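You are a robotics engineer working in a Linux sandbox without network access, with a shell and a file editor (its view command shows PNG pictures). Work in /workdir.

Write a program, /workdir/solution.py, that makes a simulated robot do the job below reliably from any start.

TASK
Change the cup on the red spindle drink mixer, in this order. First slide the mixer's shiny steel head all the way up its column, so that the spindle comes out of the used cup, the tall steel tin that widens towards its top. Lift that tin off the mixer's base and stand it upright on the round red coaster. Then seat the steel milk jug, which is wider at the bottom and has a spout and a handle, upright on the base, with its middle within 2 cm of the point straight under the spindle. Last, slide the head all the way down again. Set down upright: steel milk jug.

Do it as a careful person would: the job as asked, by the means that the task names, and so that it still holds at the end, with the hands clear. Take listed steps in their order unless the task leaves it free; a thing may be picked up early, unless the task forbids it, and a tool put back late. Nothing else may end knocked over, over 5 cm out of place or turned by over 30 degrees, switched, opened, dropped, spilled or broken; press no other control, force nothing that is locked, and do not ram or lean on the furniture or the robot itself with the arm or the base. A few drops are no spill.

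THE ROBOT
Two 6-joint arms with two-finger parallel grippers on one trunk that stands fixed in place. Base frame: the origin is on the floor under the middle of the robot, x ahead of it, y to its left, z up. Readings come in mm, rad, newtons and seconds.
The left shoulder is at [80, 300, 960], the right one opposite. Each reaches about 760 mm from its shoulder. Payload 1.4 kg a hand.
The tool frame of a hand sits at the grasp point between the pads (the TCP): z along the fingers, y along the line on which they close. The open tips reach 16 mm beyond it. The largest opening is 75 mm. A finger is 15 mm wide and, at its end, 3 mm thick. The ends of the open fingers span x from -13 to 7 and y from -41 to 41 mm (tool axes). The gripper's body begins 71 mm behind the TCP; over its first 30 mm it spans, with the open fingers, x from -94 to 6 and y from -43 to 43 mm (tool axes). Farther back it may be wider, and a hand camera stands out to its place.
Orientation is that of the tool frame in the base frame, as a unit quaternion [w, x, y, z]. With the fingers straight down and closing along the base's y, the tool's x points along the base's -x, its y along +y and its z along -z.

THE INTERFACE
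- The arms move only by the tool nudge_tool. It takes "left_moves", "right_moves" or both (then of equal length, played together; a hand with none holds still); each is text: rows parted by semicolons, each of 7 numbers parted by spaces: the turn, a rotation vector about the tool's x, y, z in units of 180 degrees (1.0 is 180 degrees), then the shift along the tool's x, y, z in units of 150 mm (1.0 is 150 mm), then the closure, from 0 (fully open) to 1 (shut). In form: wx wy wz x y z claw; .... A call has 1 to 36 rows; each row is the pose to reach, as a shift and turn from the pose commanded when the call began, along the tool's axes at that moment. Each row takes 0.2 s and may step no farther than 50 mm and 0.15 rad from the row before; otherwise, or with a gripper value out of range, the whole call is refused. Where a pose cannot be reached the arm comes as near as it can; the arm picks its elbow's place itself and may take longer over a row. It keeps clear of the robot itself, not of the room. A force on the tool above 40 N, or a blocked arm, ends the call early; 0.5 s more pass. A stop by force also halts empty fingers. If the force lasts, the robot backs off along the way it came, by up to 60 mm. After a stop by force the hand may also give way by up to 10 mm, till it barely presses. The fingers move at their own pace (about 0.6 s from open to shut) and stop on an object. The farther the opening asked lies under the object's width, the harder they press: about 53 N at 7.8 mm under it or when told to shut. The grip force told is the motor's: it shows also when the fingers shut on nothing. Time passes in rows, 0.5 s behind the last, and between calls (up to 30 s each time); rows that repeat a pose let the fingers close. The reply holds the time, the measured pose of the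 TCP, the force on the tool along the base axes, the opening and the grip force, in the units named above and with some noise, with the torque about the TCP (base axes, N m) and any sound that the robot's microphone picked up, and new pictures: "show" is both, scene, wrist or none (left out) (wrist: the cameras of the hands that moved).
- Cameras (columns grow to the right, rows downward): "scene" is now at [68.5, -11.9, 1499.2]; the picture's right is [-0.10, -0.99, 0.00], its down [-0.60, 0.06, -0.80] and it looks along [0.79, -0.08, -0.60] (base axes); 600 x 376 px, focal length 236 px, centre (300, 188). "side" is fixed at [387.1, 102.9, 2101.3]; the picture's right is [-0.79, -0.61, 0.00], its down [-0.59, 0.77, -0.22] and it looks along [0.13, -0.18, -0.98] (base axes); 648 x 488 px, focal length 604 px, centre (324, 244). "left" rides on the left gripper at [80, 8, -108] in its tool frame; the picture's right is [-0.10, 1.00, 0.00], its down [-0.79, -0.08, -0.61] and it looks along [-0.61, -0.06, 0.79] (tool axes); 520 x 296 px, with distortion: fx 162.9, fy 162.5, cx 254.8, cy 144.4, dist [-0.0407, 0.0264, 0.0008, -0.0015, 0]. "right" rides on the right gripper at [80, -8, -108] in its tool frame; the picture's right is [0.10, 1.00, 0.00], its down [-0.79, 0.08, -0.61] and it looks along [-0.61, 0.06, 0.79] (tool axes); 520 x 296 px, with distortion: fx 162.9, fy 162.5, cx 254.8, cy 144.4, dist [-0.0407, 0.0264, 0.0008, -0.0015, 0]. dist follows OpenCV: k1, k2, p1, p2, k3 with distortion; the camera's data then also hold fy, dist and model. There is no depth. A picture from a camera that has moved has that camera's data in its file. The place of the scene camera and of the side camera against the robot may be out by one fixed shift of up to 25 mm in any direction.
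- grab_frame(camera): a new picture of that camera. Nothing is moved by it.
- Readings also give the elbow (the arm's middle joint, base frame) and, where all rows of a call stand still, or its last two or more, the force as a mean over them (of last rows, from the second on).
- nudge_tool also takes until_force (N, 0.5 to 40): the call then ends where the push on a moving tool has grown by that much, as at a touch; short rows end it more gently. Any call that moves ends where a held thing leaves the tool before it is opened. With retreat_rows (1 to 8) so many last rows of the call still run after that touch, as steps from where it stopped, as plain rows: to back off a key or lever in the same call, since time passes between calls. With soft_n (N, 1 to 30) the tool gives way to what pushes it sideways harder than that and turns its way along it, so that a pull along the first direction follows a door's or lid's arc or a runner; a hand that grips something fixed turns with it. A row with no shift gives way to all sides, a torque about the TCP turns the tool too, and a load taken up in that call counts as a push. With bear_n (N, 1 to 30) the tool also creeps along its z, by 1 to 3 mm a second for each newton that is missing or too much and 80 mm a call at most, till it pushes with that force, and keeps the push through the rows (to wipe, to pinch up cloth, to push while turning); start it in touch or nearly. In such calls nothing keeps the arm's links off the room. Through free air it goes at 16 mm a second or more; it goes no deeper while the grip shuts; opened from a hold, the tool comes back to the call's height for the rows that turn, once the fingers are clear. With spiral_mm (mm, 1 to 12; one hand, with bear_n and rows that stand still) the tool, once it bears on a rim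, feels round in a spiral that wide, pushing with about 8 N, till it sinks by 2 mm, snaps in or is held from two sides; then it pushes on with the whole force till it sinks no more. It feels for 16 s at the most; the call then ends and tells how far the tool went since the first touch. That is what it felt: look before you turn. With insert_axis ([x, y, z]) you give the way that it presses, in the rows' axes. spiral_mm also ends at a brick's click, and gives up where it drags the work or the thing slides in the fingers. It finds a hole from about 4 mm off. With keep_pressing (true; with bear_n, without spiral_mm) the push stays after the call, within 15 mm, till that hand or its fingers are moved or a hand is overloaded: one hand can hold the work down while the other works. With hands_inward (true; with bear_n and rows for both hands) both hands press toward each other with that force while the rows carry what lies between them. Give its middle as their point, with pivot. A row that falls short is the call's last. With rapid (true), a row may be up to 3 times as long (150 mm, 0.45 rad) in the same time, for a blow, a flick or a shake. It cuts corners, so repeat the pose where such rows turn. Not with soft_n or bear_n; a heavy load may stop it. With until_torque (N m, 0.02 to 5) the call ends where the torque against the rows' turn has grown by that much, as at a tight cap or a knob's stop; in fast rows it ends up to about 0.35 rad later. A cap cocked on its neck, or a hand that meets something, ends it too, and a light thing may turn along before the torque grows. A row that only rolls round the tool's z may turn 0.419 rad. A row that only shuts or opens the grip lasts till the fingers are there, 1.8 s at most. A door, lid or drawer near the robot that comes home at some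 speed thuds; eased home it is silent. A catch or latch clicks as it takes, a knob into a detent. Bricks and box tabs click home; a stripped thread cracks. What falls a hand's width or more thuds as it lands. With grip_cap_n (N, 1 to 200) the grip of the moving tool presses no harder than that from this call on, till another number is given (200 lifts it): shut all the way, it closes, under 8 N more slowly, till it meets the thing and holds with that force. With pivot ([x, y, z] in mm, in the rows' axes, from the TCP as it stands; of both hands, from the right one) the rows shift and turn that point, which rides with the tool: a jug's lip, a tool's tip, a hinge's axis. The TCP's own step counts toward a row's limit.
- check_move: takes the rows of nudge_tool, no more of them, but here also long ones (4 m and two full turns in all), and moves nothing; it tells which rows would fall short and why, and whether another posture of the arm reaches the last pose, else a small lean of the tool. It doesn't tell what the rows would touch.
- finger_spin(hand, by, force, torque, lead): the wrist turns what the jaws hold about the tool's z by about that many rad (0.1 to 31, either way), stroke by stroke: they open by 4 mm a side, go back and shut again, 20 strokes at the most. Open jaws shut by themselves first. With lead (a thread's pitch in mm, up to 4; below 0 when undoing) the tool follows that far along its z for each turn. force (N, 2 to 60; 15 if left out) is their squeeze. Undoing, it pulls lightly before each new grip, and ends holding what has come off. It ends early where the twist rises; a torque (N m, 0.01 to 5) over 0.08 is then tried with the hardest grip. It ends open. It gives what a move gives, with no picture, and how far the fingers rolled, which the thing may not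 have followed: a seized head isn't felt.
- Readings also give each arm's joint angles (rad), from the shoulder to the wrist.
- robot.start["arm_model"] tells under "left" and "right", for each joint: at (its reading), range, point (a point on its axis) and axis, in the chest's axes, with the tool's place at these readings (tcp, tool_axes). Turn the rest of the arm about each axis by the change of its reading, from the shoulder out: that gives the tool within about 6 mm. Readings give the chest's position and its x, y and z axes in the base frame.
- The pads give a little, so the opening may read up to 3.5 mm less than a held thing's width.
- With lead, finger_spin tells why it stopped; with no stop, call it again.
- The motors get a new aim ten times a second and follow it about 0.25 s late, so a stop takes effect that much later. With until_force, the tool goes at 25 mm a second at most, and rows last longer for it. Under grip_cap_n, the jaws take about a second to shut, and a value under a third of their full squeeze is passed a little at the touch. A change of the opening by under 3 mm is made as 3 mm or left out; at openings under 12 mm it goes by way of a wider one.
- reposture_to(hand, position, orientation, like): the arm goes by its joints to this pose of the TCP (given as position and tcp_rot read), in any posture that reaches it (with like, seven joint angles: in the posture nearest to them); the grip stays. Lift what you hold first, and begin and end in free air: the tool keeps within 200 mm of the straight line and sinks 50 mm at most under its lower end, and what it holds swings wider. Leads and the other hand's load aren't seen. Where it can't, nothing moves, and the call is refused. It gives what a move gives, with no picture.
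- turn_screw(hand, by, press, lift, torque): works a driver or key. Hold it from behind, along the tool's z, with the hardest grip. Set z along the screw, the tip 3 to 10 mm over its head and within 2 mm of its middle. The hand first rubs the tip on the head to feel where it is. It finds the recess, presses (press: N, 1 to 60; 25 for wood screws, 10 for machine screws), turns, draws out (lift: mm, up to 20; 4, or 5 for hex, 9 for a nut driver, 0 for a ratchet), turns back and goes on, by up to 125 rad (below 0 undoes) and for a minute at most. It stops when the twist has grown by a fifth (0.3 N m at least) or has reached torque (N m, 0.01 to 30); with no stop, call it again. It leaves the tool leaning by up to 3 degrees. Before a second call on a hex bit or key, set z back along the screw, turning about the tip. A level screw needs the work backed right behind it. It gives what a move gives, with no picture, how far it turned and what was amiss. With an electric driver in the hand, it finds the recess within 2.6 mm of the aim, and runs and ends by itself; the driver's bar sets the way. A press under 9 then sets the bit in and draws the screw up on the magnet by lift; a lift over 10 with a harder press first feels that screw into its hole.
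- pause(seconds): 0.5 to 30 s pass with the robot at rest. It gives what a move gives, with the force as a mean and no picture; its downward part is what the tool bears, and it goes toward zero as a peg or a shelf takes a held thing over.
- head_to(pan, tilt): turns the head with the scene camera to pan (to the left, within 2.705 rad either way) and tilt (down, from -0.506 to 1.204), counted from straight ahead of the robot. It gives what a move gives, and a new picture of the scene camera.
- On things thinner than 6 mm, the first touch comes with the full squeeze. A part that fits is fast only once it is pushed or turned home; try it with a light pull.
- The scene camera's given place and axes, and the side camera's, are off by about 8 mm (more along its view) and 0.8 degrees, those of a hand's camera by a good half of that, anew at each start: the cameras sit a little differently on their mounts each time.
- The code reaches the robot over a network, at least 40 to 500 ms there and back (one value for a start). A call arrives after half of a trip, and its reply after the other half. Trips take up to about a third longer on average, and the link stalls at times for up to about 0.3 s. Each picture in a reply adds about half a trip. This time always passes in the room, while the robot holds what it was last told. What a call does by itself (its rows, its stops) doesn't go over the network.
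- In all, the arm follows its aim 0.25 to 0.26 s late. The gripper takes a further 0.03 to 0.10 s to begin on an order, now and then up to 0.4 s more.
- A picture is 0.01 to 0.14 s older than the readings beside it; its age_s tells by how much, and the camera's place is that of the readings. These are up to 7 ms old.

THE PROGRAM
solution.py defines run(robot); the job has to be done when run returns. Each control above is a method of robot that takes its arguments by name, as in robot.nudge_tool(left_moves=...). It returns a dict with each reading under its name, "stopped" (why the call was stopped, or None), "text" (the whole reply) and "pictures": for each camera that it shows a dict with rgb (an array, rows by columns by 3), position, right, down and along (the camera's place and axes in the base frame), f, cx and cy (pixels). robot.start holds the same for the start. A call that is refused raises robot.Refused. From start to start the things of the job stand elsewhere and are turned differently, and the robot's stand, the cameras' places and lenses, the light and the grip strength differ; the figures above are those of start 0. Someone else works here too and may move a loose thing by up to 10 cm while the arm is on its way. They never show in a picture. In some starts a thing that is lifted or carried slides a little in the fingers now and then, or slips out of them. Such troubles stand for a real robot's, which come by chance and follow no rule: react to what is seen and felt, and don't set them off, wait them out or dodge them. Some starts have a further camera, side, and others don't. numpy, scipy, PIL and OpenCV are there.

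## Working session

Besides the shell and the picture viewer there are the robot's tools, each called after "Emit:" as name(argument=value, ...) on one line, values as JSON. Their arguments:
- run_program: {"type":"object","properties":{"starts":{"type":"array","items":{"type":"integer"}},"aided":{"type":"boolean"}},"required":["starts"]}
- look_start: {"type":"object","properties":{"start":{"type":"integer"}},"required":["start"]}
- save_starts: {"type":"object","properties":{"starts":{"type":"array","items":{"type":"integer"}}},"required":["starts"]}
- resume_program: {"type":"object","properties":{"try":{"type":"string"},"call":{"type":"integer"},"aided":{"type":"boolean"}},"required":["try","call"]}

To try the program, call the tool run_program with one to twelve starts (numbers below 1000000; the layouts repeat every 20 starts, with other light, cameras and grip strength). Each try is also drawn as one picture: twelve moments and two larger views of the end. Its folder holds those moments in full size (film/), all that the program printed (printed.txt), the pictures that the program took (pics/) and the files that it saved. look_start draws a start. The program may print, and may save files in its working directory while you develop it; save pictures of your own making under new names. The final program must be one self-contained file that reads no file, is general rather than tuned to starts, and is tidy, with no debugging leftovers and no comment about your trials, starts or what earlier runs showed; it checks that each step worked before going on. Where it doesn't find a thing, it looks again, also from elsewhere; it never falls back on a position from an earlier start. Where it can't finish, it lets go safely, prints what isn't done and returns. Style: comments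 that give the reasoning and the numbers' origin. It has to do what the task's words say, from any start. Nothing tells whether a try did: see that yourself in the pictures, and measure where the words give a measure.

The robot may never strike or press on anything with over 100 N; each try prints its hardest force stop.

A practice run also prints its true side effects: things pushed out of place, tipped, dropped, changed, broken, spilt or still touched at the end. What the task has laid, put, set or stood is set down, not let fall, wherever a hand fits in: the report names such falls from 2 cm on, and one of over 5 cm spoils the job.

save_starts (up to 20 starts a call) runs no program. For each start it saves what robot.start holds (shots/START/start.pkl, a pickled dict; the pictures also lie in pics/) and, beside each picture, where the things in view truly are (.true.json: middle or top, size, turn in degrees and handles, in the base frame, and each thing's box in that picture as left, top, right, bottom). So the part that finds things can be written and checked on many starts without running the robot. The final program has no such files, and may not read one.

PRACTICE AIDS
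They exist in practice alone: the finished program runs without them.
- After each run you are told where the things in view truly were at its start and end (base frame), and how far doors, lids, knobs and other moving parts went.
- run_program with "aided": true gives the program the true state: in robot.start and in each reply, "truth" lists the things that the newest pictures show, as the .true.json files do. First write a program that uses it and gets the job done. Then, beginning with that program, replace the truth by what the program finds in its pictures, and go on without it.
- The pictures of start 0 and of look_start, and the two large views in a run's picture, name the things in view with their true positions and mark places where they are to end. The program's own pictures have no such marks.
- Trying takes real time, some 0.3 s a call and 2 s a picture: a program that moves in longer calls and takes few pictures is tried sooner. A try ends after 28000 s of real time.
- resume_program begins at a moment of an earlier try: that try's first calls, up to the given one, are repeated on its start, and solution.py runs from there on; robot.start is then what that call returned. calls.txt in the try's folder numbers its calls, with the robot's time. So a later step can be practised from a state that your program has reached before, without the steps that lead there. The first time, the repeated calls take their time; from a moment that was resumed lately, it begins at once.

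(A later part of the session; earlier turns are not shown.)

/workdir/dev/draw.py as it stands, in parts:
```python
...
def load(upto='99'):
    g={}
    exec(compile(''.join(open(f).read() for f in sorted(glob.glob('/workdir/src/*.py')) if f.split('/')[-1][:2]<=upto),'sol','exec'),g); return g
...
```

```bash
cd /workdir; cut -c1-200 runs/014_start40/dbg.txt
```

```text
  0.0   0 !! MOVED rocks glass [ 20. 220.   0.] yaw 0.0 tilt 0 L [-382.7   37.5  -58.6] R [-382.4 -559.8  -59.7]
  2.0   1 !! MOVED rocks glass [ -20. -220.    0.] yaw 0.0 tilt 0 L [-442.4 -181.9   88.1] R [-402.3 -779.6  -59.7]
  9.3   5   find tin 0 [ 684.  -141.5  920. ] yaw 0 0.36 err [ 4.8 -0.7  0. ] T[ 670. -140.  920.] tilt 0 yaw 0.0
  9.3   5   find jug 0 [523.   73.5 900. ] yaw 0 0.45 err [-4.2  2.3  0. ] T[518.  72. 900.] tilt 0 yaw 0.0
  9.3   5   find coaster 0 [625.5 194.  905. ] yaw 0 0.34 err [-0.7  3.8  0. ] T[617. 191. 905.] tilt 0 yaw 111.0
  9.3   5 SURVEY frame [ 9.2 -0.8  0. ] yaw -0.5 lift 0 tin [ 684.  -141.5] e[ 4.8 -0.7] jug [523.   73.5] e[-4.2  2.3] coaster [625.5 194. ] e[-0.7  3.8] jugyaw 0 off 340.6 265.2
 17.9   6 !! MOVED lime half [  0. -75.   0.] yaw 0.0 tilt 0 L [-495.9  254.4  183.1] R [-286.7 -266.1  185. ]
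 17.9   6 !! MOVED lime half [ 0. 75.  0.] yaw 0.0 tilt 0 L [-495.9  329.4  183.1] R [-286.7 -191.1  185. ]
 17.9   6 !! MOVED lime half [ 58. -75.   0.] yaw 0.0 tilt 0 L [-495.9  254.4  183.1] R [-286.7 -266.1  185. ]
 17.9   7 !! MOVED lime half [-58.   0.   0.] yaw 0.0 tilt 0 L [-853.  -50. -926.] R [-853.  -50. -926.]
 17.9   7 !! MOVED lime half [ 0. 75.  0.] yaw 0.0 tilt 0 L [-795.  -50. -926.] R [-795.  -50. -926.]
 17.9   7 !! MOVED lime half [ 58. -75.   0.] yaw 0.0 tilt 0 L [-795. -125. -926.] R [-795. -125. -926.]
 17.9   7   disp ['mixer'] [-32.4  -3.7   8.9] 0.34
 17.9   7   align right shift [-32.4  -3.7   8.9] bend [-0.7  6.1  1.7] true shift [-23.1  -4.6   8.9]
 24.0   9   disp ["mixer's head", 'mixer'] [-4.1  5.8 -7.5] 0.50
 24.0   9   align right shift [-36.5   2.1   1.4] bend [-1.2  6.3 -0.1] true shift [-27.2   1.2   1.4]
 26.2  10 !! MOVED lime half [-58.   0.   0.] yaw 0.0 tilt 0 L [-554.   329.5  183.1] R [-329.9 -189.1  317.5]
 28.2  11 !! MOVED lime half [58.  0.  0.] yaw 0.0 tilt 0 L [-496.   329.5  183.1] R [-232.2 -191.1  320.6]
 28.2  11 !! MOVED lime half [-58.  75.   0.] yaw 0.0 tilt 0 L [-554.   329.5  183.1] R [-290.2 -191.1  320.6]
 29.4  12 !! MOVED lime half [  0. -75.   0.] yaw 0.0 tilt 0 L [-496.   254.5  183. ] R [-229.4 -265.   319.2]
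 29.4  12 !! MOVED lime half [58.  0.  0.] yaw 0.0 tilt 0 L [-496.   329.5  183. ] R [-229.4 -190.   319.2]
 29.4  12 !! MOVED lime half [-58.  75.   0.] yaw 0.0 tilt 0 L [-554.   329.5  183. ] R [-287.4 -190.   319.2]
 31.2  13 !! MOVED lime half [  0. -75.   0.] yaw 0.0 tilt 0 L [-496.   254.5  183. ] R [-229.1 -264.7  320.8]
 31.2  13 !! MOVED lime half [58.  0.  0.] yaw 0.0 tilt 0 L [-496.   329.5  183. ] R [-229.1 -189.7  320.8]
 31.2  13 !! MOVED lime half [-58.  75.   0.] yaw 0.0 tilt 0 L [-554.   329.5  183. ] R [-287.1 -189.7  320.8]
 31.2  13   grip 0 9.4 52.7 T[ 670. -140.  920.] tilt 0 yaw 0.0 T[518.  72. 900.] tilt 0 yaw 0.0
 32.4  14 !! MOVED lime half [  0. -75.   0.] yaw 0.0 tilt 0 L [-496.   254.5  183. ] R [-229.2 -264.9  321.2]
 32.4  14 !! MOVED lime half [58.  0.  0.] yaw 0.0 tilt 0 L [-496.   329.5  183. ] R [-229.2 -189.9  321.2]
 32.4  14 !! MOVED lime half [-58.  75.   0.] yaw 0.0 tilt 0 L [-554.   329.5  183. ] R [-287.2 -189.9  321.2]
 40.6  15 !! MOVED lime half [  0. -75.   0.] yaw 0.0 tilt 0 L [-496.   254.5  183. ] R [-229.2 -265.4  362.4]
 40.6  15   stroke z 1288.4 41.1 mixer [ 670. -140.  920.] 0 -90.0
 48.7  16   stroke z 1329.6 82.5 mixer [ 670. -140.  920.] 0 -90.0
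 57.0  17   stroke z 1339.0 91.9 mixer [ 670. -140.  920.] 0 -90.0
 65.0  18   stroke z 1340.6 93.7 mixer [ 670. -140.  920.] 0 -90.0
 73.0  19   stroke z 1342.6 95.7 mixer [ 670. -140.  920.] 0 -90.0
 81.1  20   stroke z 1346.2 98.9 mixer [ 670. -140.  920.] 0 -90.0
 89.1  21   stroke z 1348.2 101.5 mixer [ 670. -140.  920.] 0 -90.0
 97.1  22   stroke z 1351.5 104.4 mixer [ 670. -140.  920.] 0 -90.0
105.2  23   stroke z 1355.0 108.1 mixer [ 670. -140.  920.] 0 -90.0
113.2  24   stroke z 1358.2 111.2 mixer [ 670. -140.  920.] 0 -90.0
121.3  25   stroke z 1360.2 113.4 mixer [ 670. -140.  920.] 0 -90.0
129.4  26   stroke z 1363.1 116.5 mixer [ 670. -140.  920.] 0 -90.0
132.4  28   grip 45 45.4 0.0 T[ 670. -140.  920.] tilt 0 yaw 0.0 T[518.  72. 900.] tilt 0 yaw 0.0
134.8  29 !! TROUBLE in run the mixer's head stopped 116 mm up its column
141.7  32 SURVEY frame [ 9.2 -0.8  0. ] yaw -0.5 lift 120 tin [ 684.  -141.5] e[ 4.8 -0.7] jug [523.   73.5] e[-4.2  2.3] coaster [625.5 194. ] e[-0.7  3.8] jugyaw 0 off 340.6 265.2
146.6  33 !! MOVED lime half [ 0. 75.  0.] yaw 0.0 tilt 0 L [-496.1  329.8  183. ] R [-306.5 -173.7  198.8]
146.6  33 !! MOVED lime half [ 58. -75.   0.] yaw 0.0 tilt 0 L [-496.1  254.8  183. ] R [-306.5 -248.7  198.8]
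146.6  34 !! MOVED lime half [-58.   0.   0.] yaw 0.0 tilt 0 L [-853.  -50. -926.] R [-853.  -50. -926.]
146.6  34 !! MOVED lime half [ 0. 75.  0.] yaw 0.0 tilt 0 L [-795.  -50. -926.] R [-795.  -50. -926.]
146.6  34 !! MOVED lime half [ 58. -75.   0.] yaw 0.0 tilt 0 L [-795. -125. -926.] R [-795. -125. -926.]
146.6  34   disp ['mixer'] [ 0.2 -2.5  6.7] 0.35
146.6  34   align right shift [-36.3  -0.4   8.1] bend [-0.5  6.1  1.9] true shift [-27.   -1.3   8.1]
151.8  36   disp ["mixer's head", 'mixer'] [  0.8   0.2 -11.5] 0.44
151.8  36   align right shift [-35.4  -0.2  -3.4] bend [-1.   6.6 -0.2] true shift [-26.2  -1.    0.1]
158.2  39   grip 0 9.4 52.9 T[ 670. -140.  920.] tilt 0 yaw 0.0 T[518.  72. 900.] tilt 0 yaw 0.0
167.4  41   stroke z 1365.3 118.2 mixer [ 670. -140.  920.] 0 -90.0
175.7  42   stroke z 1367.1 120.0 mixer [ 670. -140.  920.] 0 -90.0
183.7  43   stroke z 1366.9 120.0 mixer [ 670. -140.  920.] 0 -90.0
191.7  44   stroke z 1367.0 120.0 mixer [ 670. -140.  920.] 0 -90.0
194.8  46   grip 45 45.4 0.0 T[ 670. -140.  920.] tilt 0 yaw 0.0 T[518.  72. 900.] tilt 0 yaw 0.0
197.2  47 SLID True 124 119.9
204.0  50 SURVEY frame [ 9.2 -0.8  0. ] yaw -0.5 lift 120 tin [ 684.  -141.5] e[ 4.8 -0.7] jug [523.   73.5] e[-4.2  2.3] coaster [625.5 194. ] e[-0.7  3.8] jugyaw 0 off 340.6 265.2
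208.4  51 !! MOVED lime half [-58.  75.   0.] yaw 0.0 tilt 0 L [-398.7  144.   185.3] R [-563.5 -436.   195.8]
208.4  51 !! MOVED lime half [  0. -75.   0.] yaw 0.0 tilt 0 L [-340.7   69.   185.3] R [-505.5 -511.   195.8]
208.4  52 !! MOVED lime half [ 0. 75.  0.] yaw 0.0 tilt 0 L [-795.  -50. -926.] R [-795.  -50. -926.]
208.4  52 !! MOVED lime half [  0. -75.   0.] yaw 0.0 tilt 0 L [-795. -125. -926.] R [-795. -125. -926.]
208.4  52   disp ['coaster'] [-4.1  5.2 -7.3] 0.47
208.4  52   align left shift [-4.1  5.2 -7.3] bend [ 2.   0.4 -1.2] true shift [ 4.4  8.2 -7.3]
210.4  53 !! MOVED lime half [ 0. 75.  0.] yaw 0.0 tilt 0 L [-340.5  144.3  185.7] R [-505.6 -435.9  195.7]
210.4  53 !! MOVED lime half [  0. -75.   0.] yaw 0.0 tilt 0 L [-340.5   69.3  185.7] R [-505.6 -510.9  195.7]
213.0  54 PLAN tin right -1 25 10.0 [604.2  -5.8 900. ] 30.0
220.2  56   disp ['mixer'] [ 0.3 -0.4 11.3] 0.37
220.2  56   align right shift [-35.1  -0.7   7.9] bend [-0.9  5.7  1.7] true shift [-25.9  -1.5   7.9]
220.2  56   find tin 45 [ 679.5 -141.5  920. ] yaw 0 0.40 err [ 0.3 -0.7  0. ] T[ 670. -140.  920.] tilt 0 yaw 0.0
223.2  57 !! MOVED mixing tin [-14.  27.   0.] yaw 0.0 tilt 0 L [-368.6  521.3  120.3] R [-50.9 -48.6 130.1]
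223.2  57 !! MOVED lime half [58.  0.  0.] yaw 0.0 tilt 0 L [-493.6  331.3  179.3] R [-175.9 -238.6  189.1]
223.2  57 !! MOVED lime half [-58.  75.   0.] yaw 0.0 tilt 0 L [-551.6  331.3  179.3] R [-233.9 -238.6  189.1]
224.4  58 !! MOVED lime half [  0. -75.   0.] yaw 0.0 tilt 0 L [-493.6  256.3  179.2] R [-172.4 -315.6  180.1]
224.4  58 !! MOVED lime half [58.  0.  0.] yaw 0.0 tilt 0 L [-493.6  331.3  179.2] R [-172.4 -240.6  180.1]
224.4  58 !! MOVED lime half [-58.  75.   0.] yaw 0.0 tilt 0 L [-551.6  331.3  179.2] R [-230.4 -240.6  180.1]
224.4  59 !! MOVED lime half [  0. -75.   0.] yaw 0.0 tilt 0 L [-795. -125. -926.] R [-795. -125. -926.]
224.4  59 !! MOVED lime half [58.  0.  0.] yaw 0.0 tilt 0 L [-795.  -50. -926.] R [-795.  -50. -926.]
224.4  59 !! MOVED lime half [-58.  75.   0.] yaw 0.0 tilt 0 L [-853.  -50. -926.] R [-853.  -50. -926.]
224.4  59   disp ['tin'] [ 1.5 -2.  -0.7] 0.11
224.4  59   find tin 110 [ 715.5 -101.   920. ] yaw 0 0.24 err [50.3 12.8  0. ] T[ 656. -113.  920.] tilt 0 yaw 0.0
224.4  59 !! TROUBLE in align the right hand's camera doesn't show the tin where it stood
227.1  60 !! MOVED lime half [  0. -75.   0.] yaw 0.0 tilt 0 L [-493.7  256.3  179.1] R [-306.7 -314.5  211.8]
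231.1  62   find tin 0 [ 670.5 -113.   920. ] yaw 0 0.41 err [5.3 0.8 0. ] T[ 656. -113.  920.] tilt 0 yaw 0.0
231.1  62 SURVEY frame [ 9.2 -0.8  0. ] yaw -0.5 lift 120 tin [ 670.5 -113. ] e[5.3 0.8] jug [523.   73.5] e[-4.2  2.3] coaster [625.5 194. ] e[-0.7  3.8] jugyaw 0 off 310.3 265.2
231.1  62 PLAN tin right 1 35 30.0 [544.2 -95.8 900. ] 20.0
240.9  64   disp ['mixer'] [ 5.2 -2.  -0.4] 0.27
240.9  64   align right shift [-30.   -2.6   7.5] bend [-1.6  4.8  1.5] true shift [-20.7  -3.4   7.5]
240.9  64   find tin 45 [ 666. -114.  920.] yaw 0 0.40 err [ 0.8 -0.2  0. ] T[ 656. -113.  920.] tilt 0 yaw 0.0
244.0  65 !! MOVED lime half [58.  0.  0.] yaw 0.0 tilt 0 L [-493.9  331.3  178.5] R [-204.1 -152.   178.9]
244.0  65 !! MOVED lime half [-58.  75.   0.] yaw 0.0 tilt 0 L [-551.9  331.3  178.5] R [-262.1 -152.   178.9]
245.2  66 !! MOVED lime half [  0. -75.   0.] yaw 0.0 tilt 0 L [-493.9  256.3  178.5] R [-202.2 -224.6  170.3]
245.2  66 !! MOVED lime half [58.  0.  0.] yaw 0.0 tilt 0 L [-493.9  331.3  178.5] R [-202.2 -149.6  170.3]
245.2  66 !! MOVED lime half [-58.  75.   0.] yaw 0.0 tilt 0 L [-551.9  331.3  178.5] R [-260.2 -149.6  170.3]
245.2  67 !! MOVED lime half [  0. -75.   0.] yaw 0.0 tilt 0 L [-795. -125. -926.] R [-795. -125. -926.]
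245.2  67 !! MOVED lime half [58.  0.  0.] yaw 0.0 tilt 0 L [-795.  -50. -926.] R [-795.  -50. -926.]
245.2  67 !! MOVED lime half [-58.  75.   0.] yaw 0.0 tilt 0 L [-853.  -50. -926.] R [-853.  -50. -926.]
245.2  67   disp ['tin'] [-6.  -3.3  1.1] 0.34
245.2  67   align right shift [-35.9  -5.9   8.6] bend [-1.8  5.6  1. ] true shift [-25.9  -6.9   8.6]
245.2  67   hover foot [ 616.7 -138.7  950.8] op 75.0 trim [ 1.6  2.  -7.7] T[ 656. -113.  920.] tilt 0 yaw 0.0
247.2  68 !! MOVED lime half [  0. -75.   0.] yaw 0.0 tilt 0 L [-493.9  256.3  178.5] R [-181.7 -210.9  171.7]
247.2  68 !! MOVED lime half [58.  0.  0.] yaw 0.0 tilt 0 L [-493.9  331.3  178.5] R [-181.7 -135.9  171.7]
247.2  68 !! MOVED lime half [-58.  75.   0.] yaw 0.0 tilt 0 L [-551.9  331.3  178.5] R [-239.7 -135.9  171.7]
248.4  69 !! MOVED lime half [  0. -75.   0.] yaw 0.0 tilt 0 L [-493.9  256.3  178.5] R [-182.6 -210.7  171.4]
248.4  69 !! MOVED lime half [58.  0.  0.] yaw 0.0 tilt 0 L [-493.9  331.3  178.5] R [-182.6 -135.7  171.4]
248.4  69 !! MOVED lime half [-58.  75.   0.] yaw 0.0 tilt 0 L [-551.9  331.3  178.5] R [-240.6 -135.7  171.4]
249.6  70 !! MOVED lime half [  0. -75.   0.] yaw 0.0 tilt 0 L [-494.   256.3  178.4] R [-183.2 -211.2  173.4]
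249.6  70 !! MOVED lime half [58.  0.  0.] yaw 0.0 tilt 0 L [-494.   331.3  178.4] R [-183.2 -136.2  173.4]
249.6  70 !! MOVED lime half [-58.  75.   0.] yaw 0.0 tilt 0 L [-552.   331.3  178.4] R [-241.2 -136.2  173.4]
251.8  71 !! MOVED lime half [  0. -75.   0.] yaw 0.0 tilt 0 L [-494.   256.3  178.4] R [-166.  -201.6  140.9]
251.8  71 !! MOVED lime half [58.  0.  0.] yaw 0.0 tilt 0 L [-494.   331.3  178.4] R [-166.  -126.6  140.9]
251.8  71 !! MOVED lime half [-58.  75.   0.] yaw 0.0 tilt 0 L [-552.   331.3  178.4] R [-224.  -126.6  140.9]
253.0  72 !! MOVED lime half [  0. -75.   0.] yaw 0.0 tilt 0 L [-494.   256.2  178.4] R [-162.1 -199.9  141.3]
253.0  72 !! MOVED lime half [58.  0.  0.] yaw 0.0 tilt 0 L [-494.   331.2  178.4] R [-162.1 -124.9  141.3]
253.0  72 !! MOVED lime half [-58.  75.   0.] yaw 0.0 tilt 0 L [-552.   331.2  178.4] R [-220.1 -124.9  141.3]
255.0  73 !! MOVED lime half [  0. -75.   0.] yaw 0.0 tilt 0 L [-494.1  256.2  178.3] R [-162.7 -199.7  140.6]
255.0  73 !! MOVED lime half [58.  0.  0.] yaw 0.0 tilt 0 L [-494.1  331.2  178.3] R [-162.7 -124.7  140.6]
255.0  73 !! MOVED lime half [-58.  75.   0.] yaw 0.0 tilt 0 L [-552.1  331.2  178.3] R [-220.7 -124.7  140.6]
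255.0  73   grip 0 6.6 52.6 T[ 658. -115.  920.] tilt 1 yaw 0.0 T[518.  72. 900.] tilt 0 yaw 0.0
257.0  74 !! MOVED lime half [  0. -75.   0.] yaw 0.0 tilt 0 L [-494.1  256.2  178.3] R [-162.6 -199.1  165.3]
257.0  74 !! MOVED lime half [58.  0.  0.] yaw 0.0 tilt 0 L [-494.1  331.2  178.3] R [-162.6 -124.1  165.3]
257.0  74 !! MOVED lime half [-58.  75.   0.] yaw 0.0 tilt 0 L [-552.1  331.2  178.3] R [-220.6 -124.1  165.3]
257.0  74   check_hold foot [ 658.9 -111.2  945.1] op 6.6 trim [ 2.6  2.7 -4.2] T[ 658. -114.  943.] tilt 1 yaw 0.0
257.0  75 !! MOVED lime half [  0. -75.   0.] yaw 0.0 tilt 0 L [-795. -125. -926.] R [-795. -125. -926.]
257.0  75 !! MOVED lime half [58.  0.  0.] yaw 0.0 tilt 0 L [-795.  -50. -926.] R [-795.  -50. -926.]
257.0  75 !! MOVED lime half [-58.  75.   0.] yaw 0.0 tilt 0 L [-853.  -50. -926.] R [-853.  -50. -926.]
257.0  75   HANG [-0.5 -3.   1.   0.8 -0.5  0. ] bend [-1.9  5.4  0.8] handle 30 T[ 658. -114.  943.] tilt 1 yaw 0.0
260.8  76 !! MOVED lime half [  0. -75.   0.] yaw 0.0 tilt 0 L [-494.2  256.2  178.2] R [-254.4 -191.3  147.3]
260.8  76 !! MOVED lime half [ 0. 75.  0.] yaw 0.0 tilt 0 L [-494.2  331.2  178.2] R [-254.4 -116.3  147.3]
260.8  76 !! MOVED lime half [ 58. -75.   0.] yaw 0.0 tilt 0 L [-494.2  256.2  178.2] R [-254.4 -191.3  147.3]
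262.0  77 !! MOVED lime half [-58.   0.   0.] yaw 0.0 tilt 0 L [-552.2  331.2  178.2] R [-316.  -117.6  158.6]
262.0  77 !! MOVED lime half [ 0. 75.  0.] yaw 0.0 tilt 0 L [-494.2  331.2  178.2] R [-258.  -117.6  158.6]
262.0  77 !! MOVED lime half [ 58. -75.   0.] yaw 0.0 tilt 0 L [-494.2  256.2  178.2] R [-258.  -192.6  158.6]
262.0  77   check_hold foot [ 566.2 -107.6  939.7] op 6.5 trim [-1.7  0.3  6.7] T[ 564. -108.  936.] tilt 1 yaw 0.0
263.3  78 !! MOVED lime half [-58.   0.   0.] yaw 0.0 tilt 0 L [-552.2  331.2  178.2] R [-316.  -117.6  158.4]
263.3  78 !! MOVED lime half [ 0. 75.  0.] yaw 0.0 tilt 0 L [-494.2  331.2  178.2] R [-258.  -117.6  158.4]
263.3  78 !! MOVED lime half [ 58. -75.   0.] yaw 0.0 tilt 0 L [-494.2  256.2  178.2] R [-258.  -192.6  158.4]
266.1  79 !! MOVED lime half [-58.   0.   0.] yaw 0.0 tilt 0 L [-552.2  331.2  178.2] R [-344.8 -100.   158.3]
266.1  79 !! MOVED lime half [ 0. 75.  0.] yaw 0.0 tilt 0 L [-494.2  331.2  178.2] R [-286.8 -100.   158.3]
266.1  79 !! MOVED lime half [ 58. -75.   0.] yaw 0.0 tilt 0 L [-494.2  256.2  178.2] R [-286.8 -175.   158.3]
266.1  79   check_hold foot [535.1 -93.9 942.6] op 6.5 trim [-1.7  0.3  6.7] T[531. -95. 937.] tilt 1 yaw -9.0
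267.4  80 !! MOVED lime half [-58.   0.   0.] yaw 0.0 tilt 0 L [-552.2  331.2  178.2] R [-344.7 -100.   158.2]
267.4  80 !! MOVED lime half [ 0. 75.  0.] yaw 0.0 tilt 0 L [-494.2  331.2  178.2] R [-286.7 -100.   158.2]
267.4  80 !! MOVED lime half [ 58. -75.   0.] yaw 0.0 tilt 0 L [-494.2  256.2  178.2] R [-286.7 -175.   158.2]
267.4  81 !! MOVED lime half [-58.   0.   0.] yaw 0.0 tilt 0 L [-853.  -50. -926.] R [-853.  -50. -926.]
< truncated lines 150-418 >
... 11.6] bend [-1.7  5.4  1.8] true shift [-22.7  -6.2  11.6]
445.7 164 !! MOVED lime half [-58.   0.   0.] yaw 0.0 tilt 0 L [-553.6  333.7  182.9] R [-337.4 -225.   210.4]
445.7 165   disp ['mixer'] [-22.    8.3  -1.8] 0.52
445.7 165   align right shift [-34.1  -4.3   9.8] bend [-1.3  5.6  2.1] true shift [-24.9  -5.1   9.8]
448.7 167   disp ['jug'] [ 1.6 -2.6 -0.9] 0.34
448.7 167   align right shift [-10.5 -15.2  10.8] bend [-1.8  5.6  1.5] true shift [-21.   -8.8  10.8]
451.6 168 !! MOVED lime half [ 0. 75.  0.] yaw 0.0 tilt 0 L [-495.6  333.6  182.9] R [-275.   -25.3  173.4]
451.6 168 !! MOVED lime half [ 58. -75.   0.] yaw 0.0 tilt 0 L [-495.6  258.6  182.9] R [-275.  -100.3  173.4]
451.6 169 !! MOVED lime half [-58.   0.   0.] yaw 0.0 tilt 0 L [-853.  -50. -926.] R [-853.  -50. -926.]
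451.6 169 !! MOVED lime half [ 0. 75.  0.] yaw 0.0 tilt 0 L [-795.  -50. -926.] R [-795.  -50. -926.]
451.6 169 !! MOVED lime half [ 58. -75.   0.] yaw 0.0 tilt 0 L [-795. -125. -926.] R [-795. -125. -926.]
451.6 169   disp ['jug'] [-2.  -0.1 -1.6] 0.35
451.6 169   align right shift [-12.5 -15.3   9.2] bend [-2.2  5.5  1.4] true shift [-23.   -8.9   9.2]
451.6 169   hover foot [468.2  43.8 974.2] op 74.9 trim [0. 0. 0.] T[533.5  67.1 900. ] tilt 0 yaw -15.0
454.4 170 !! MOVED lime half [-58.   0.   0.] yaw 0.0 tilt 0 L [-553.6  333.6  182.9] R [-322.8  -17.2  127.3]
454.4 170 !! MOVED lime half [ 0. 75.  0.] yaw 0.0 tilt 0 L [-495.6  333.6  182.9] R [-264.8  -17.2  127.3]
454.4 170 !! MOVED lime half [ 58. -75.   0.] yaw 0.0 tilt 0 L [-495.6  258.6  182.9] R [-264.8  -92.2  127.3]
455.5 171 !! MOVED lime half [-58.   0.   0.] yaw 0.0 tilt 0 L [-553.6  333.6  182.9] R [-324.9  -16.6  136.4]
455.5 171 !! MOVED lime half [ 0. 75.  0.] yaw 0.0 tilt 0 L [-495.6  333.6  182.9] R [-266.9  -16.6  136.4]
455.5 171 !! MOVED lime half [ 58. -75.   0.] yaw 0.0 tilt 0 L [-495.6  258.6  182.9] R [-266.9  -91.6  136.4]
457.5 172 !! MOVED lime half [-58.   0.   0.] yaw 0.0 tilt 0 L [-553.6  333.6  182.9] R [-312.2   -5.4  113.7]
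457.5 172 !! MOVED lime half [ 0. 75.  0.] yaw 0.0 tilt 0 L [-495.6  333.6  182.9] R [-254.2   -5.4  113.7]
457.5 172 !! MOVED lime half [ 58. -75.   0.] yaw 0.0 tilt 0 L [-495.6  258.6  182.9] R [-254.2  -80.4  113.7]
458.7 173 !! MOVED lime half [-58.   0.   0.] yaw 0.0 tilt 0 L [-553.6  333.6  182.9] R [-307.    -2.4  108.4]
458.7 173 !! MOVED lime half [ 0. 75.  0.] yaw 0.0 tilt 0 L [-495.6  333.6  182.9] R [-249.    -2.4  108.4]
458.7 173 !! MOVED lime half [ 58. -75.   0.] yaw 0.0 tilt 0 L [-495.6  258.6  182.9] R [-249.   -77.4  108.4]
460.5 174 !! MOVED lime half [-58.   0.   0.] yaw 0.0 tilt 0 L [-553.6  333.6  182.9] R [-307.1   -2.3  108.9]
460.5 174 !! MOVED lime half [ 0. 75.  0.] yaw 0.0 tilt 0 L [-495.6  333.6  182.9] R [-249.1   -2.3  108.9]
460.5 174 !! MOVED lime half [ 58. -75.   0.] yaw 0.0 tilt 0 L [-495.6  258.6  182.9] R [-249.1  -77.3  108.9]
460.5 174   grip 0 6.1 53.3 T[628. 188. 905.] tilt 0 yaw 10.0 T[538.9  64.2 899. ] tilt 2 yaw -19.0
463.0 175 !! MOVED lime half [-58.   0.   0.] yaw 0.0 tilt 0 L [-553.6  333.7  182.9] R [-305.5   -1.8  130. ]
463.0 175 !! MOVED lime half [ 0. 75.  0.] yaw 0.0 tilt 0 L [-495.6  333.7  182.9] R [-247.5   -1.8  130. ]
463.0 175 !! MOVED lime half [ 58. -75.   0.] yaw 0.0 tilt 0 L [-495.6  258.7  182.9] R [-247.5  -76.8  130. ]
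463.0 175   check_hold foot [530.5  86.3 912.1] op 6.0 trim [ 2.5  2.4 -0. ] T[542.   64.5 918. ] tilt 1 yaw -20.0
463.0 176 !! MOVED lime half [-58.   0.   0.] yaw 0.0 tilt 0 L [-853.  -50. -926.] R [-853.  -50. -926.]
463.0 176 !! MOVED lime half [ 0. 75.  0.] yaw 0.0 tilt 0 L [-795.  -50. -926.] R [-795.  -50. -926.]
463.0 176 !! MOVED lime half [ 58. -75.   0.] yaw 0.0 tilt 0 L [-795. -125. -926.] R [-795. -125. -926.]
463.0 176   HANG [  5.   -1.   -1.5   2.5  -4.  -70. ] bend [-2.1  6.   1.2] handle -30 T[542.   64.5 918. ] tilt 1 yaw -20.0
469.6 177 !! MOVED lime half [-58.   0.   0.] yaw 0.0 tilt 0 L [-553.6  333.6  182.9] R [-311.2  -90.3  124.3]
469.6 177 !! MOVED lime half [ 0. 75.  0.] yaw 0.0 tilt 0 L [-495.6  333.6  182.9] R [-253.2  -90.3  124.3]
469.6 177 !! MOVED lime half [ 58. -75.   0.] yaw 0.0 tilt 0 L [-495.6  258.6  182.9] R [-253.2 -165.3  124.3]
469.6 177   check_hold foot [538.2  -5.2 915.4] op 5.9 trim [ 2.5  2.4 -0. ] T[544.7 -19.7 913. ] tilt 1 yaw -40.0
470.9 178 !! MOVED lime half [-58.   0.   0.] yaw 0.0 tilt 0 L [-553.6  333.6  182.9] R [-311.2  -90.3  124.4]
470.9 178 !! MOVED lime half [ 0. 75.  0.] yaw 0.0 tilt 0 L [-495.6  333.6  182.9] R [-253.2  -90.3  124.4]
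470.9 178 !! MOVED lime half [ 58. -75.   0.] yaw 0.0 tilt 0 L [-495.6  258.6  182.9] R [-253.2 -165.3  124.4]
470.9 178   find tin 110 [640.1 192.6 905. ] yaw 0 0.27 err [2.9 5.4 0. ] T[628. 188. 905.] tilt 0 yaw 10.0
475.4 179 !! MOVED lime half [-58.   0.   0.] yaw 0.0 tilt 0 L [-553.6  333.6  182.9] R [-236.6 -194.2  151.7]
475.4 179 !! MOVED lime half [58.  0.  0.] yaw 0.0 tilt 0 L [-495.6  333.6  182.9] R [-178.6 -194.2  151.7]
475.4 179 !! MOVED lime half [-58.  75.   0.] yaw 0.0 tilt 0 L [-553.6  333.6  182.9] R [-236.6 -194.2  151.7]
475.4 179   check_hold foot [ 627.1 -108.9  941.7] op 4.3 trim [ 2.5  2.4 -0. ] T[ 634.5 -114.4  934. ] tilt 10 yaw -58.0
476.6 180 !! MOVED lime half [  0. -75.   0.] yaw 0.0 tilt 0 L [-495.6  258.6  182.9] R [-178.6 -269.6  151.8]
476.6 180 !! MOVED lime half [58.  0.  0.] yaw 0.0 tilt 0 L [-495.6  333.6  182.9] R [-178.6 -194.6  151.8]
476.6 180 !! MOVED lime half [-58.  75.   0.] yaw 0.0 tilt 0 L [-553.6  333.6  182.9] R [-236.6 -194.6  151.8]
476.6 180   find tin 110 [640.1 193.1 905. ] yaw 0 0.29 err [2.9 5.9 0. ] T[628. 188. 905.] tilt 0 yaw 10.0
479.1 181 !! MOVED lime half [  0. -75.   0.] yaw 0.0 tilt 0 L [-495.6  258.6  182.9] R [-140.6 -292.2  152.4]
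479.1 181 !! MOVED lime half [58.  0.  0.] yaw 0.0 tilt 0 L [-495.6  333.6  182.9] R [-140.6 -217.2  152.4]
479.1 181 !! MOVED lime half [-58.  75.   0.] yaw 0.0 tilt 0 L [-553.6  333.6  182.9] R [-198.6 -217.2  152.4]
480.4 182 !! MOVED lime half [  0. -75.   0.] yaw 0.0 tilt 0 L [-495.6  258.6  182.9] R [-141.8 -293.   151.4]
480.4 182 !! MOVED lime half [58.  0.  0.] yaw 0.0 tilt 0 L [-495.6  333.6  182.9] R [-141.8 -218.   151.4]
480.4 182 !! MOVED lime half [-58.  75.   0.] yaw 0.0 tilt 0 L [-553.6  333.6  182.9] R [-199.8 -218.   151.4]
480.4 182   check_hold foot [ 664.7 -134.3  940.5] op 4.3 trim [ 1.6  1.6 -1.5] T[ 670.5 -137.4  934. ] tilt 9 yaw -58.0
481.6 183 !! MOVED lime half [  0. -75.   0.] yaw 0.0 tilt 0 L [-495.6  258.6  182.9] R [-141.8 -293.   151.5]
481.6 183 !! MOVED lime half [58.  0.  0.] yaw 0.0 tilt 0 L [-495.6  333.6  182.9] R [-141.8 -218.   151.5]
481.6 183 !! MOVED lime half [-58.  75.   0.] yaw 0.0 tilt 0 L [-553.6  333.6  182.9] R [-199.8 -218.   151.5]
481.6 183   find tin 110 [640.1 193.1 905. ] yaw 0 0.29 err [2.9 5.9 0. ] T[628. 188. 905.] tilt 0 yaw 10.0
481.6 184 !! MOVED lime half [  0. -75.   0.] yaw 0.0 tilt 0 L [-795. -125. -926.] R [-795. -125. -926.]
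481.6 184 !! MOVED lime half [58.  0.  0.] yaw 0.0 tilt 0 L [-795.  -50. -926.] R [-795.  -50. -926.]
481.6 184 !! MOVED lime half [-58.  75.   0.] yaw 0.0 tilt 0 L [-853.  -50. -926.] R [-853.  -50. -926.]
481.6 184   HANG [  6.   -0.5  -4.    0.8 -12.  -74. ] bend [-1.8  5.9  1.1] handle -64 T[ 670.5 -137.4  934. ] tilt 9 yaw -58.0
486.4 185 !! MOVED lime half [  0. -75.   0.] yaw 0.0 tilt 0 L [-495.6  258.7  182.9] R [-152.  -293.6  137.1]
486.4 185 !! MOVED lime half [58.  0.  0.] yaw 0.0 tilt 0 L [-495.6  333.7  182.9] R [-152.  -218.6  137.1]
486.4 185 !! MOVED lime half [-58.  75.   0.] yaw 0.0 tilt 0 L [-553.6  333.7  182.9] R [-210.  -218.6  137.1]
487.7 186 !! MOVED lime half [  0. -75.   0.] yaw 0.0 tilt 0 L [-495.6  258.7  182.9] R [-155.9 -292.5  149.4]
487.7 186 !! MOVED lime half [58.  0.  0.] yaw 0.0 tilt 0 L [-495.6  333.7  182.9] R [-155.9 -217.5  149.4]
487.7 186 !! MOVED lime half [-58.  75.   0.] yaw 0.0 tilt 0 L [-553.6  333.7  182.9] R [-213.9 -217.5  149.4]
487.7 186   check_hold foot [ 666.3 -132.4  931.8] op 4.3 trim [-1.9  2.9 10.6] T[ 657.5 -139.4  930. ] tilt 10 yaw -58.0
487.7 186   AIM [ 666.5 -132.8  920. ] true goal [ 670. -140.  920.]
489.0 187 !! MOVED lime half [  0. -75.   0.] yaw 0.0 tilt 0 L [-495.6  258.7  182.9] R [-155.9 -291.4  146.9]
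489.0 187 !! MOVED lime half [58.  0.  0.] yaw 0.0 tilt 0 L [-495.6  333.7  182.9] R [-155.9 -216.4  146.9]
489.0 187 !! MOVED lime half [-58.  75.   0.] yaw 0.0 tilt 0 L [-553.6  333.7  182.9] R [-213.9 -216.4  146.9]
489.0 187   check_hold foot [ 667.  -131.2  929.3] op 4.3 trim [-1.9  2.9 10.6] T[ 657.5 -137.4  929. ] tilt 10 yaw -58.0
490.2 188 !! MOVED lime half [  0. -75.   0.] yaw 0.0 tilt 0 L [-495.6  258.6  182.9] R [-156.3 -292.2  140.8]
490.2 188 !! MOVED lime half [58.  0.  0.] yaw 0.0 tilt 0 L [-495.6  333.6  182.9] R [-156.3 -217.2  140.8]
490.2 188 !! MOVED lime half [-58.  75.   0.] yaw 0.0 tilt 0 L [-553.6  333.6  182.9] R [-214.3 -217.2  140.8]
490.2 188   check_hold foot [ 666.2 -132.1  923.2] op 4.3 trim [-1.9  2.9 10.6] T[ 656.5 -138.4  922. ] tilt 10 yaw -58.0
491.4 189 !! MOVED lime half [  0. -75.   0.] yaw 0.0 tilt 0 L [-495.6  258.7  182.9] R [-156.4 -291.8  137.7]
491.4 189 !! MOVED lime half [58.  0.  0.] yaw 0.0 tilt 0 L [-495.6  333.7  182.9] R [-156.4 -216.8  137.7]
491.4 189 !! MOVED lime half [-58.  75.   0.] yaw 0.0 tilt 0 L [-553.6  333.7  182.9] R [-214.4 -216.8  137.7]
491.4 189   check_hold foot [ 666.4 -131.7  920.1] op 4.3 trim [-1.9  2.9 10.6] T[ 656.5 -137.4  919. ] tilt 10 yaw -58.0
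492.6 190 !! MOVED lime half [  0. -75.   0.] yaw 0.0 tilt 0 L [-495.6  258.7  182.9] R [-155.  -291.6  136.5]
492.6 190 !! MOVED lime half [58.  0.  0.] yaw 0.0 tilt 0 L [-495.6  333.7  182.9] R [-155.  -216.6  136.5]
492.6 190 !! MOVED lime half [-58.  75.   0.] yaw 0.0 tilt 0 L [-553.6  333.7  182.9] R [-213.  -216.6  136.5]
492.6 190   check_hold foot [ 669.4 -130.8  919.1] op 4.3 trim [-1.9  2.9 10.6] T[ 658.5 -137.4  918. ] tilt 11 yaw -58.0
494.0 191 !! MOVED lime half [  0. -75.   0.] yaw 0.0 tilt 0 L [-495.6  258.7  182.9] R [-155.8 -292.8  134.8]
494.0 191 !! MOVED lime half [58.  0.  0.] yaw 0.0 tilt 0 L [-495.6  333.7  182.9] R [-155.8 -217.8  134.8]
494.0 191 !! MOVED lime half [-58.  75.   0.] yaw 0.0 tilt 0 L [-553.6  333.7  182.9] R [-213.8 -217.8  134.8]
495.8 192 !! MOVED lime half [  0. -75.   0.] yaw 0.0 tilt 0 L [-495.6  258.7  182.9] R [-155.1 -292.3  136. ]
495.8 192 !! MOVED lime half [58.  0.  0.] yaw 0.0 tilt 0 L [-495.6  333.7  182.9] R [-155.1 -217.3  136. ]
495.8 192 !! MOVED lime half [-58.  75.   0.] yaw 0.0 tilt 0 L [-553.6  333.7  182.9] R [-213.1 -217.3  136. ]
495.8 192   grip 28.0 28.3 0.1 T[628. 188. 905.] tilt 0 yaw 10.0 T[ 663.7 -137.3  920. ] tilt 0 yaw -67.0
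498.6 193 !! MOVED lime half [  0. -75.   0.] yaw 0.0 tilt 0 L [-495.6  258.7  182.9] R [-213.  -303.   179.1]
498.6 193 !! MOVED lime half [58.  0.  0.] yaw 0.0 tilt 0 L [-495.6  333.7  182.9] R [-213.  -228.   179.1]
498.6 193 !! MOVED lime half [-58.  75.   0.] yaw 0.0 tilt 0 L [-553.6  333.7  182.9] R [-271.  -228.   179.1]
498.6 193   let_go foot [ 611.7 -142.9  961.7] op 28.3 trim [0. 0. 0.] T[ 663.7 -137.3  920. ] tilt 0 yaw -67.0
500.6 194 !! MOVED lime half [  0. -75.   0.] yaw 0.0 tilt 0 L [-495.6  258.7  182.9] R [-298.7 -289.9  208.8]
500.6 195   disp ['mixer'] [ 1.3 -0.3  2.8] 0.42
500.6 195   align right shift [-32.9  -4.5  12.6] bend [-1.3  5.3  1.4] true shift [-23.6  -5.4  12.6]
500.6 195   find jug 45 [ 673.2 -136.6  920. ] yaw -55 0.36 err [0.2 1.5 0. ] T[ 663.7 -137.3  920. ] tilt 0 yaw -67.0
506.9 198   find tin 0 [640. 193. 905.] yaw 0 0.28 err [2.8 5.8 0. ] T[628. 188. 905.] tilt 0 yaw 10.0
506.9 198 SURVEY frame [ 9.2 -0.8  0. ] yaw -0.5 lift 120 tin [620.6 193.1] e[-16.6   5.9] jug [ 673.2 -136.6] e[0.2 1.5] coaster [625.5 194. ] e[-0.7  3.8] jugyaw -55 off 5.0 9.4
511.8 200   disp ['mixer'] [-0.9  1.  -1.2] 0.37
511.8 200   align right shift [-33.8  -3.6  11.4] bend [-0.8  5.8  1.5] true shift [-24.6  -4.4  11.4]
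517.0 202   disp ["mixer's head", 'mixer'] [ -1.5   3.2 -11.8] 0.45
517.0 202   align right shift [-35.3  -0.3  -0.4] bend [-1.   6.6 -0.1] true shift [-26.1  -1.1  -0.1]
525.5 207   grip 0 9.4 53.3 T[628. 188. 905.] tilt 0 yaw 10.0 T[ 663.7 -137.3  920. ] tilt 0 yaw -67.0
534.7 209   stroke z 1310.3 62.5 mixer [ 670. -140.  920.] 0 -90.0
542.8 210 !! MOVED lime half [58.  0.  0.] yaw 0.0 tilt 0 L [-495.6  333.7  182.9] R [-227.7 -192.   330.3]
542.8 210   stroke z 1256.3 8.2 mixer [ 670. -140.  920.] 0 -90.0
550.9 211 !! MOVED lime half [-58.   0.   0.] yaw 0.0 tilt 0 L [-553.6  333.7  182.9] R [-287.1 -192.3  321.8]
550.9 211 !! MOVED lime half [58.  0.  0.] yaw 0.0 tilt 0 L [-495.6  333.7  182.9] R [-229.1 -192.3  321.8]
550.9 211 !! MOVED lime half [-58.  75.   0.] yaw 0.0 tilt 0 L [-553.6  333.7  182.9] R [-287.1 -192.3  321.8]
550.9 211 !! call nudge_tool None ['heard: thud']
550.9 211   stroke z 1247.8 -0.0 mixer [ 670. -140.  920.] 0 -90.0
558.9 212 !! MOVED lime half [  0. -75.   0.] yaw 0.0 tilt 0 L [-495.6  258.7  182.9] R [-230.2 -266.8  320.8]
558.9 212 !! MOVED lime half [58.  0.  0.] yaw 0.0 tilt 0 L [-495.6  333.7  182.9] R [-230.2 -191.8  320.8]
558.9 212 !! MOVED lime half [-58.  75.   0.] yaw 0.0 tilt 0 L [-553.6  333.7  182.9] R [-288.2 -191.8  320.8]
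558.9 212   stroke z 1246.8 -0.0 mixer [ 670. -140.  920.] 0 -90.0
567.0 213 !! MOVED lime half [  0. -75.   0.] yaw 0.0 tilt 0 L [-495.6  258.7  182.9] R [-230.  -267.8  320.8]
567.0 213 !! MOVED lime half [58.  0.  0.] yaw 0.0 tilt 0 L [-495.6  333.7  182.9] R [-230.  -192.8  320.8]
567.0 213 !! MOVED lime half [-58.  75.   0.] yaw 0.0 tilt 0 L [-553.6  333.7  182.9] R [-288.  -192.8  320.8]
567.0 213   stroke z 1246.8 -0.0 mixer [ 670. -140.  920.] 0 -90.0
568.2 214 !! MOVED lime half [  0. -75.   0.] yaw 0.0 tilt 0 L [-495.6  258.7  182.9] R [-230.1 -266.7  320.6]
568.2 214 !! MOVED lime half [58.  0.  0.] yaw 0.0 tilt 0 L [-495.6  333.7  182.9] R [-230.1 -191.7  320.6]
568.2 214 !! MOVED lime half [-58.  75.   0.] yaw 0.0 tilt 0 L [-553.6  333.7  182.9] R [-288.1 -191.7  320.6]
570.0 215 !! MOVED lime half [  0. -75.   0.] yaw 0.0 tilt 0 L [-495.6  258.7  182.9] R [-230.1 -266.8  320.7]
570.0 215 !! MOVED lime half [58.  0.  0.] yaw 0.0 tilt 0 L [-495.6  333.7  182.9] R [-230.1 -191.8  320.7]
570.0 215 !! MOVED lime half [-58.  75.   0.] yaw 0.0 tilt 0 L [-553.6  333.7  182.9] R [-288.1 -191.8  320.7]
570.0 215   grip 45 45.4 0.1 T[628. 188. 905.] tilt 0 yaw 10.0 T[ 664.7 -137.3  920. ] tilt 0 yaw -67.0
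572.4 216 SLID False 1 -0.0
579.2 219   find tin 0 [640. 193. 905.] yaw 0 0.27 err [2.8 5.8 0. ] T[628. 188. 905.] tilt 0 yaw 10.0
579.2 219 SURVEY frame [ 9.2 -0.8  0. ] yaw -0.5 lift 0 tin [620.6 193.1] e[-16.6   5.9] jug [ 673.2 -136.6] e[-0.8  1.5] coaster [625.5 194. ] e[-0.7  3.8] jugyaw -55 off 5.0 9.4
579.2 219 END tin [11. -3.] jug axis [-5.3  2.7] box [  1. -12.] worst 12.0 head -0.0 cpu 83
```

```bash
cd /workdir; cut -c1-180 runs/014_start36/dbg.txt | head -40; python3 - <<'EOF'
import pickle,glob
for f in glob.glob('/workdir/runs/012_*/log.pkl'):
    L=pickle.load(open(f,'rb'))
    t=[r['text'].split('\n')[0][:400] for r in L if 'out of reach' in r['text']]
    if t: print(t[0]); break
EOF
```

```text
  8.8   5   find tin 0 [ 726.5 -238.   920. ] yaw 0 0.37 err [-0.1 -0.5  0. ] T[ 720. -240.  920.] tilt 0 yaw 0.0
  8.8   5   find jug 0 [607.5  12.  900. ] yaw 1 0.44 err [-2.1 -1.5  0. ] T[603.  11. 900.] tilt 0 yaw 0.0
  8.8   5   find coaster 0 [594.5 240.  905. ] yaw 0 0.42 err [-0.1 -2.5  0. ] T[588. 240. 905.] tilt 0 yaw 40.0
  8.8   5 SURVEY frame [6.6 2.5 0. ] yaw -0.2 lift 0 tin [ 726.5 -238. ] e[-0.1 -0.5] jug [607.5  12. ] e[-2.1 -1.5] coaster [594.5 240. ] e[-0.1 -2.5] jugyaw 1 off 495.9 276.5
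 16.9   7   disp ['mixer'] [-4.8 -3.6 -4.2] 0.37
 16.9   7   align right shift [-4.8 -3.6 -4.2] bend [0.1 1.7 0.9] true shift [ 1.8 -1.1 -4.2]
 23.1   9   disp ["mixer's head", 'mixer'] [0.8 0.8 3.1] 0.53
 23.1   9   align right shift [-4.1 -2.9 -1.2] bend [-1.4  1.8  0.6] true shift [ 2.5 -0.4 -1.2]
 27.3  11 !! MOVED lime half [58.  0.  0.] yaw 0.0 tilt 0 L [-545.5  430.9  183.2] R [-200.6 -191.7  303. ]
 27.3  11 !! MOVED lime half [-58.  75.   0.] yaw 0.0 tilt 0 L [-603.5  430.9  183.2] R [-258.6 -191.7  303. ]
 28.4  12 !! MOVED lime half [  0. -75.   0.] yaw 0.0 tilt 0 L [-545.5  355.9  183.2] R [-196.3 -266.7  301. ]
 28.4  12 !! MOVED lime half [58.  0.  0.] yaw 0.0 tilt 0 L [-545.5  430.9  183.2] R [-196.3 -191.7  301. ]
 28.4  12 !! MOVED lime half [-58.  75.   0.] yaw 0.0 tilt 0 L [-603.5  430.9  183.2] R [-254.3 -191.7  301. ]
 30.3  13 !! MOVED lime half [  0. -75.   0.] yaw 0.0 tilt 0 L [-545.5  355.9  183.2] R [-196.4 -266.8  303.7]
 30.3  13 !! MOVED lime half [58.  0.  0.] yaw 0.0 tilt 0 L [-545.5  430.9  183.2] R [-196.4 -191.8  303.7]
 30.3  13 !! MOVED lime half [-58.  75.   0.] yaw 0.0 tilt 0 L [-603.5  430.9  183.2] R [-254.4 -191.8  303.7]
 30.3  13   grip 0 9.5 53.4 T[ 720. -240.  920.] tilt 0 yaw 0.0 T[603.  11. 900.] tilt 0 yaw 0.0
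 31.3  14 !! MOVED lime half [  0. -75.   0.] yaw 0.0 tilt 0 L [-545.5  356.   183.2] R [-196.8 -265.6  304.3]
 31.3  14 !! MOVED lime half [58.  0.  0.] yaw 0.0 tilt 0 L [-545.5  431.   183.2] R [-196.8 -190.6  304.3]
 31.3  14 !! MOVED lime half [-58.  75.   0.] yaw 0.0 tilt 0 L [-603.5  431.   183.2] R [-254.8 -190.6  304.3]
 39.3  15 !! MOVED lime half [  0. -75.   0.] yaw 0.0 tilt 0 L [-545.6  356.   183.2] R [-197.  -266.2  353.3]
 39.3  15   stroke z 1279.3 49.3 mixer [ 720. -240.  920.] 0 -90.0
 47.2  16   stroke z 1325.9 96.3 mixer [ 720. -240.  920.] 0 -90.0
 55.2  17   stroke z 1334.2 104.4 mixer [ 720. -240.  920.] 0 -90.0
 63.1  18   stroke z 1345.1 115.3 mixer [ 720. -240.  920.] 0 -90.0
 71.1  19   stroke z 1349.8 120.0 mixer [ 720. -240.  920.] 0 -90.0
 79.0  20   stroke z 1349.9 120.0 mixer [ 720. -240.  920.] 0 -90.0
 84.6  21 !! call nudge_tool stopped in row 25 (right hand): the force on the tool passed its limit at 40 N (the readings are from after the stop); the commanded pose is now the me
 87.5  23   grip 45 45.4 0.0 T[ 720. -240.  920.] tilt 0 yaw 0.0 T[603.  11. 900.] tilt 0 yaw 0.0
 89.8  24 !! TROUBLE in run the right arm was stopped: stopped in row 25 (right hand): the force on the tool passed its limit at 40 N (the readings are from after the stop); the co
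 96.1  27 !! call reposture_to None []
 97.3  28 SURVEY frame [6.6 2.5 0. ] yaw -0.2 lift 120 tin [ 726.5 -238. ] e[-0.1 -0.5] jug [607.5  12. ] e[-2.1 -1.5] coaster [594.5 240. ] e[-0.1 -2.5] jugyaw 1 off 495.9 276.5
101.7  29 !! MOVED lime half [ 0. 75.  0.] yaw 0.0 tilt 0 L [-545.7  430.9  183.2] R [-295.1 -188.7  188.6]
101.7  29 !! MOVED lime half [ 58. -75.   0.] yaw 0.0 tilt 0 L [-545.7  355.9  183.2] R [-295.1 -263.7  188.6]
101.7  30 !! MOVED lime half [-58.   0.   0.] yaw 0.0 tilt 0 L [-903.   50. -926.] R [-903.   50. -926.]
101.7  30 !! MOVED lime half [ 0. 75.  0.] yaw 0.0 tilt 0 L [-845.   50. -926.] R [-845.   50. -926.]
101.7  30 !! MOVED lime half [ 58. -75.   0.] yaw 0.0 tilt 0 L [-845.  -25. -926.] R [-845.  -25. -926.]
101.7  30   disp ['mixer'] [-3.2  1.  -2.3] 0.36
101.7  30   align right shift [-7.2 -1.9 -3.5] bend [0.1 1.9 1.1] true shift [-0.7  0.6 -3.5]
106.5  32   disp ["mixer's head", 'mixer'] [ 5.8 -2.2 -3.8] 0.48
time_s: 83.2
```

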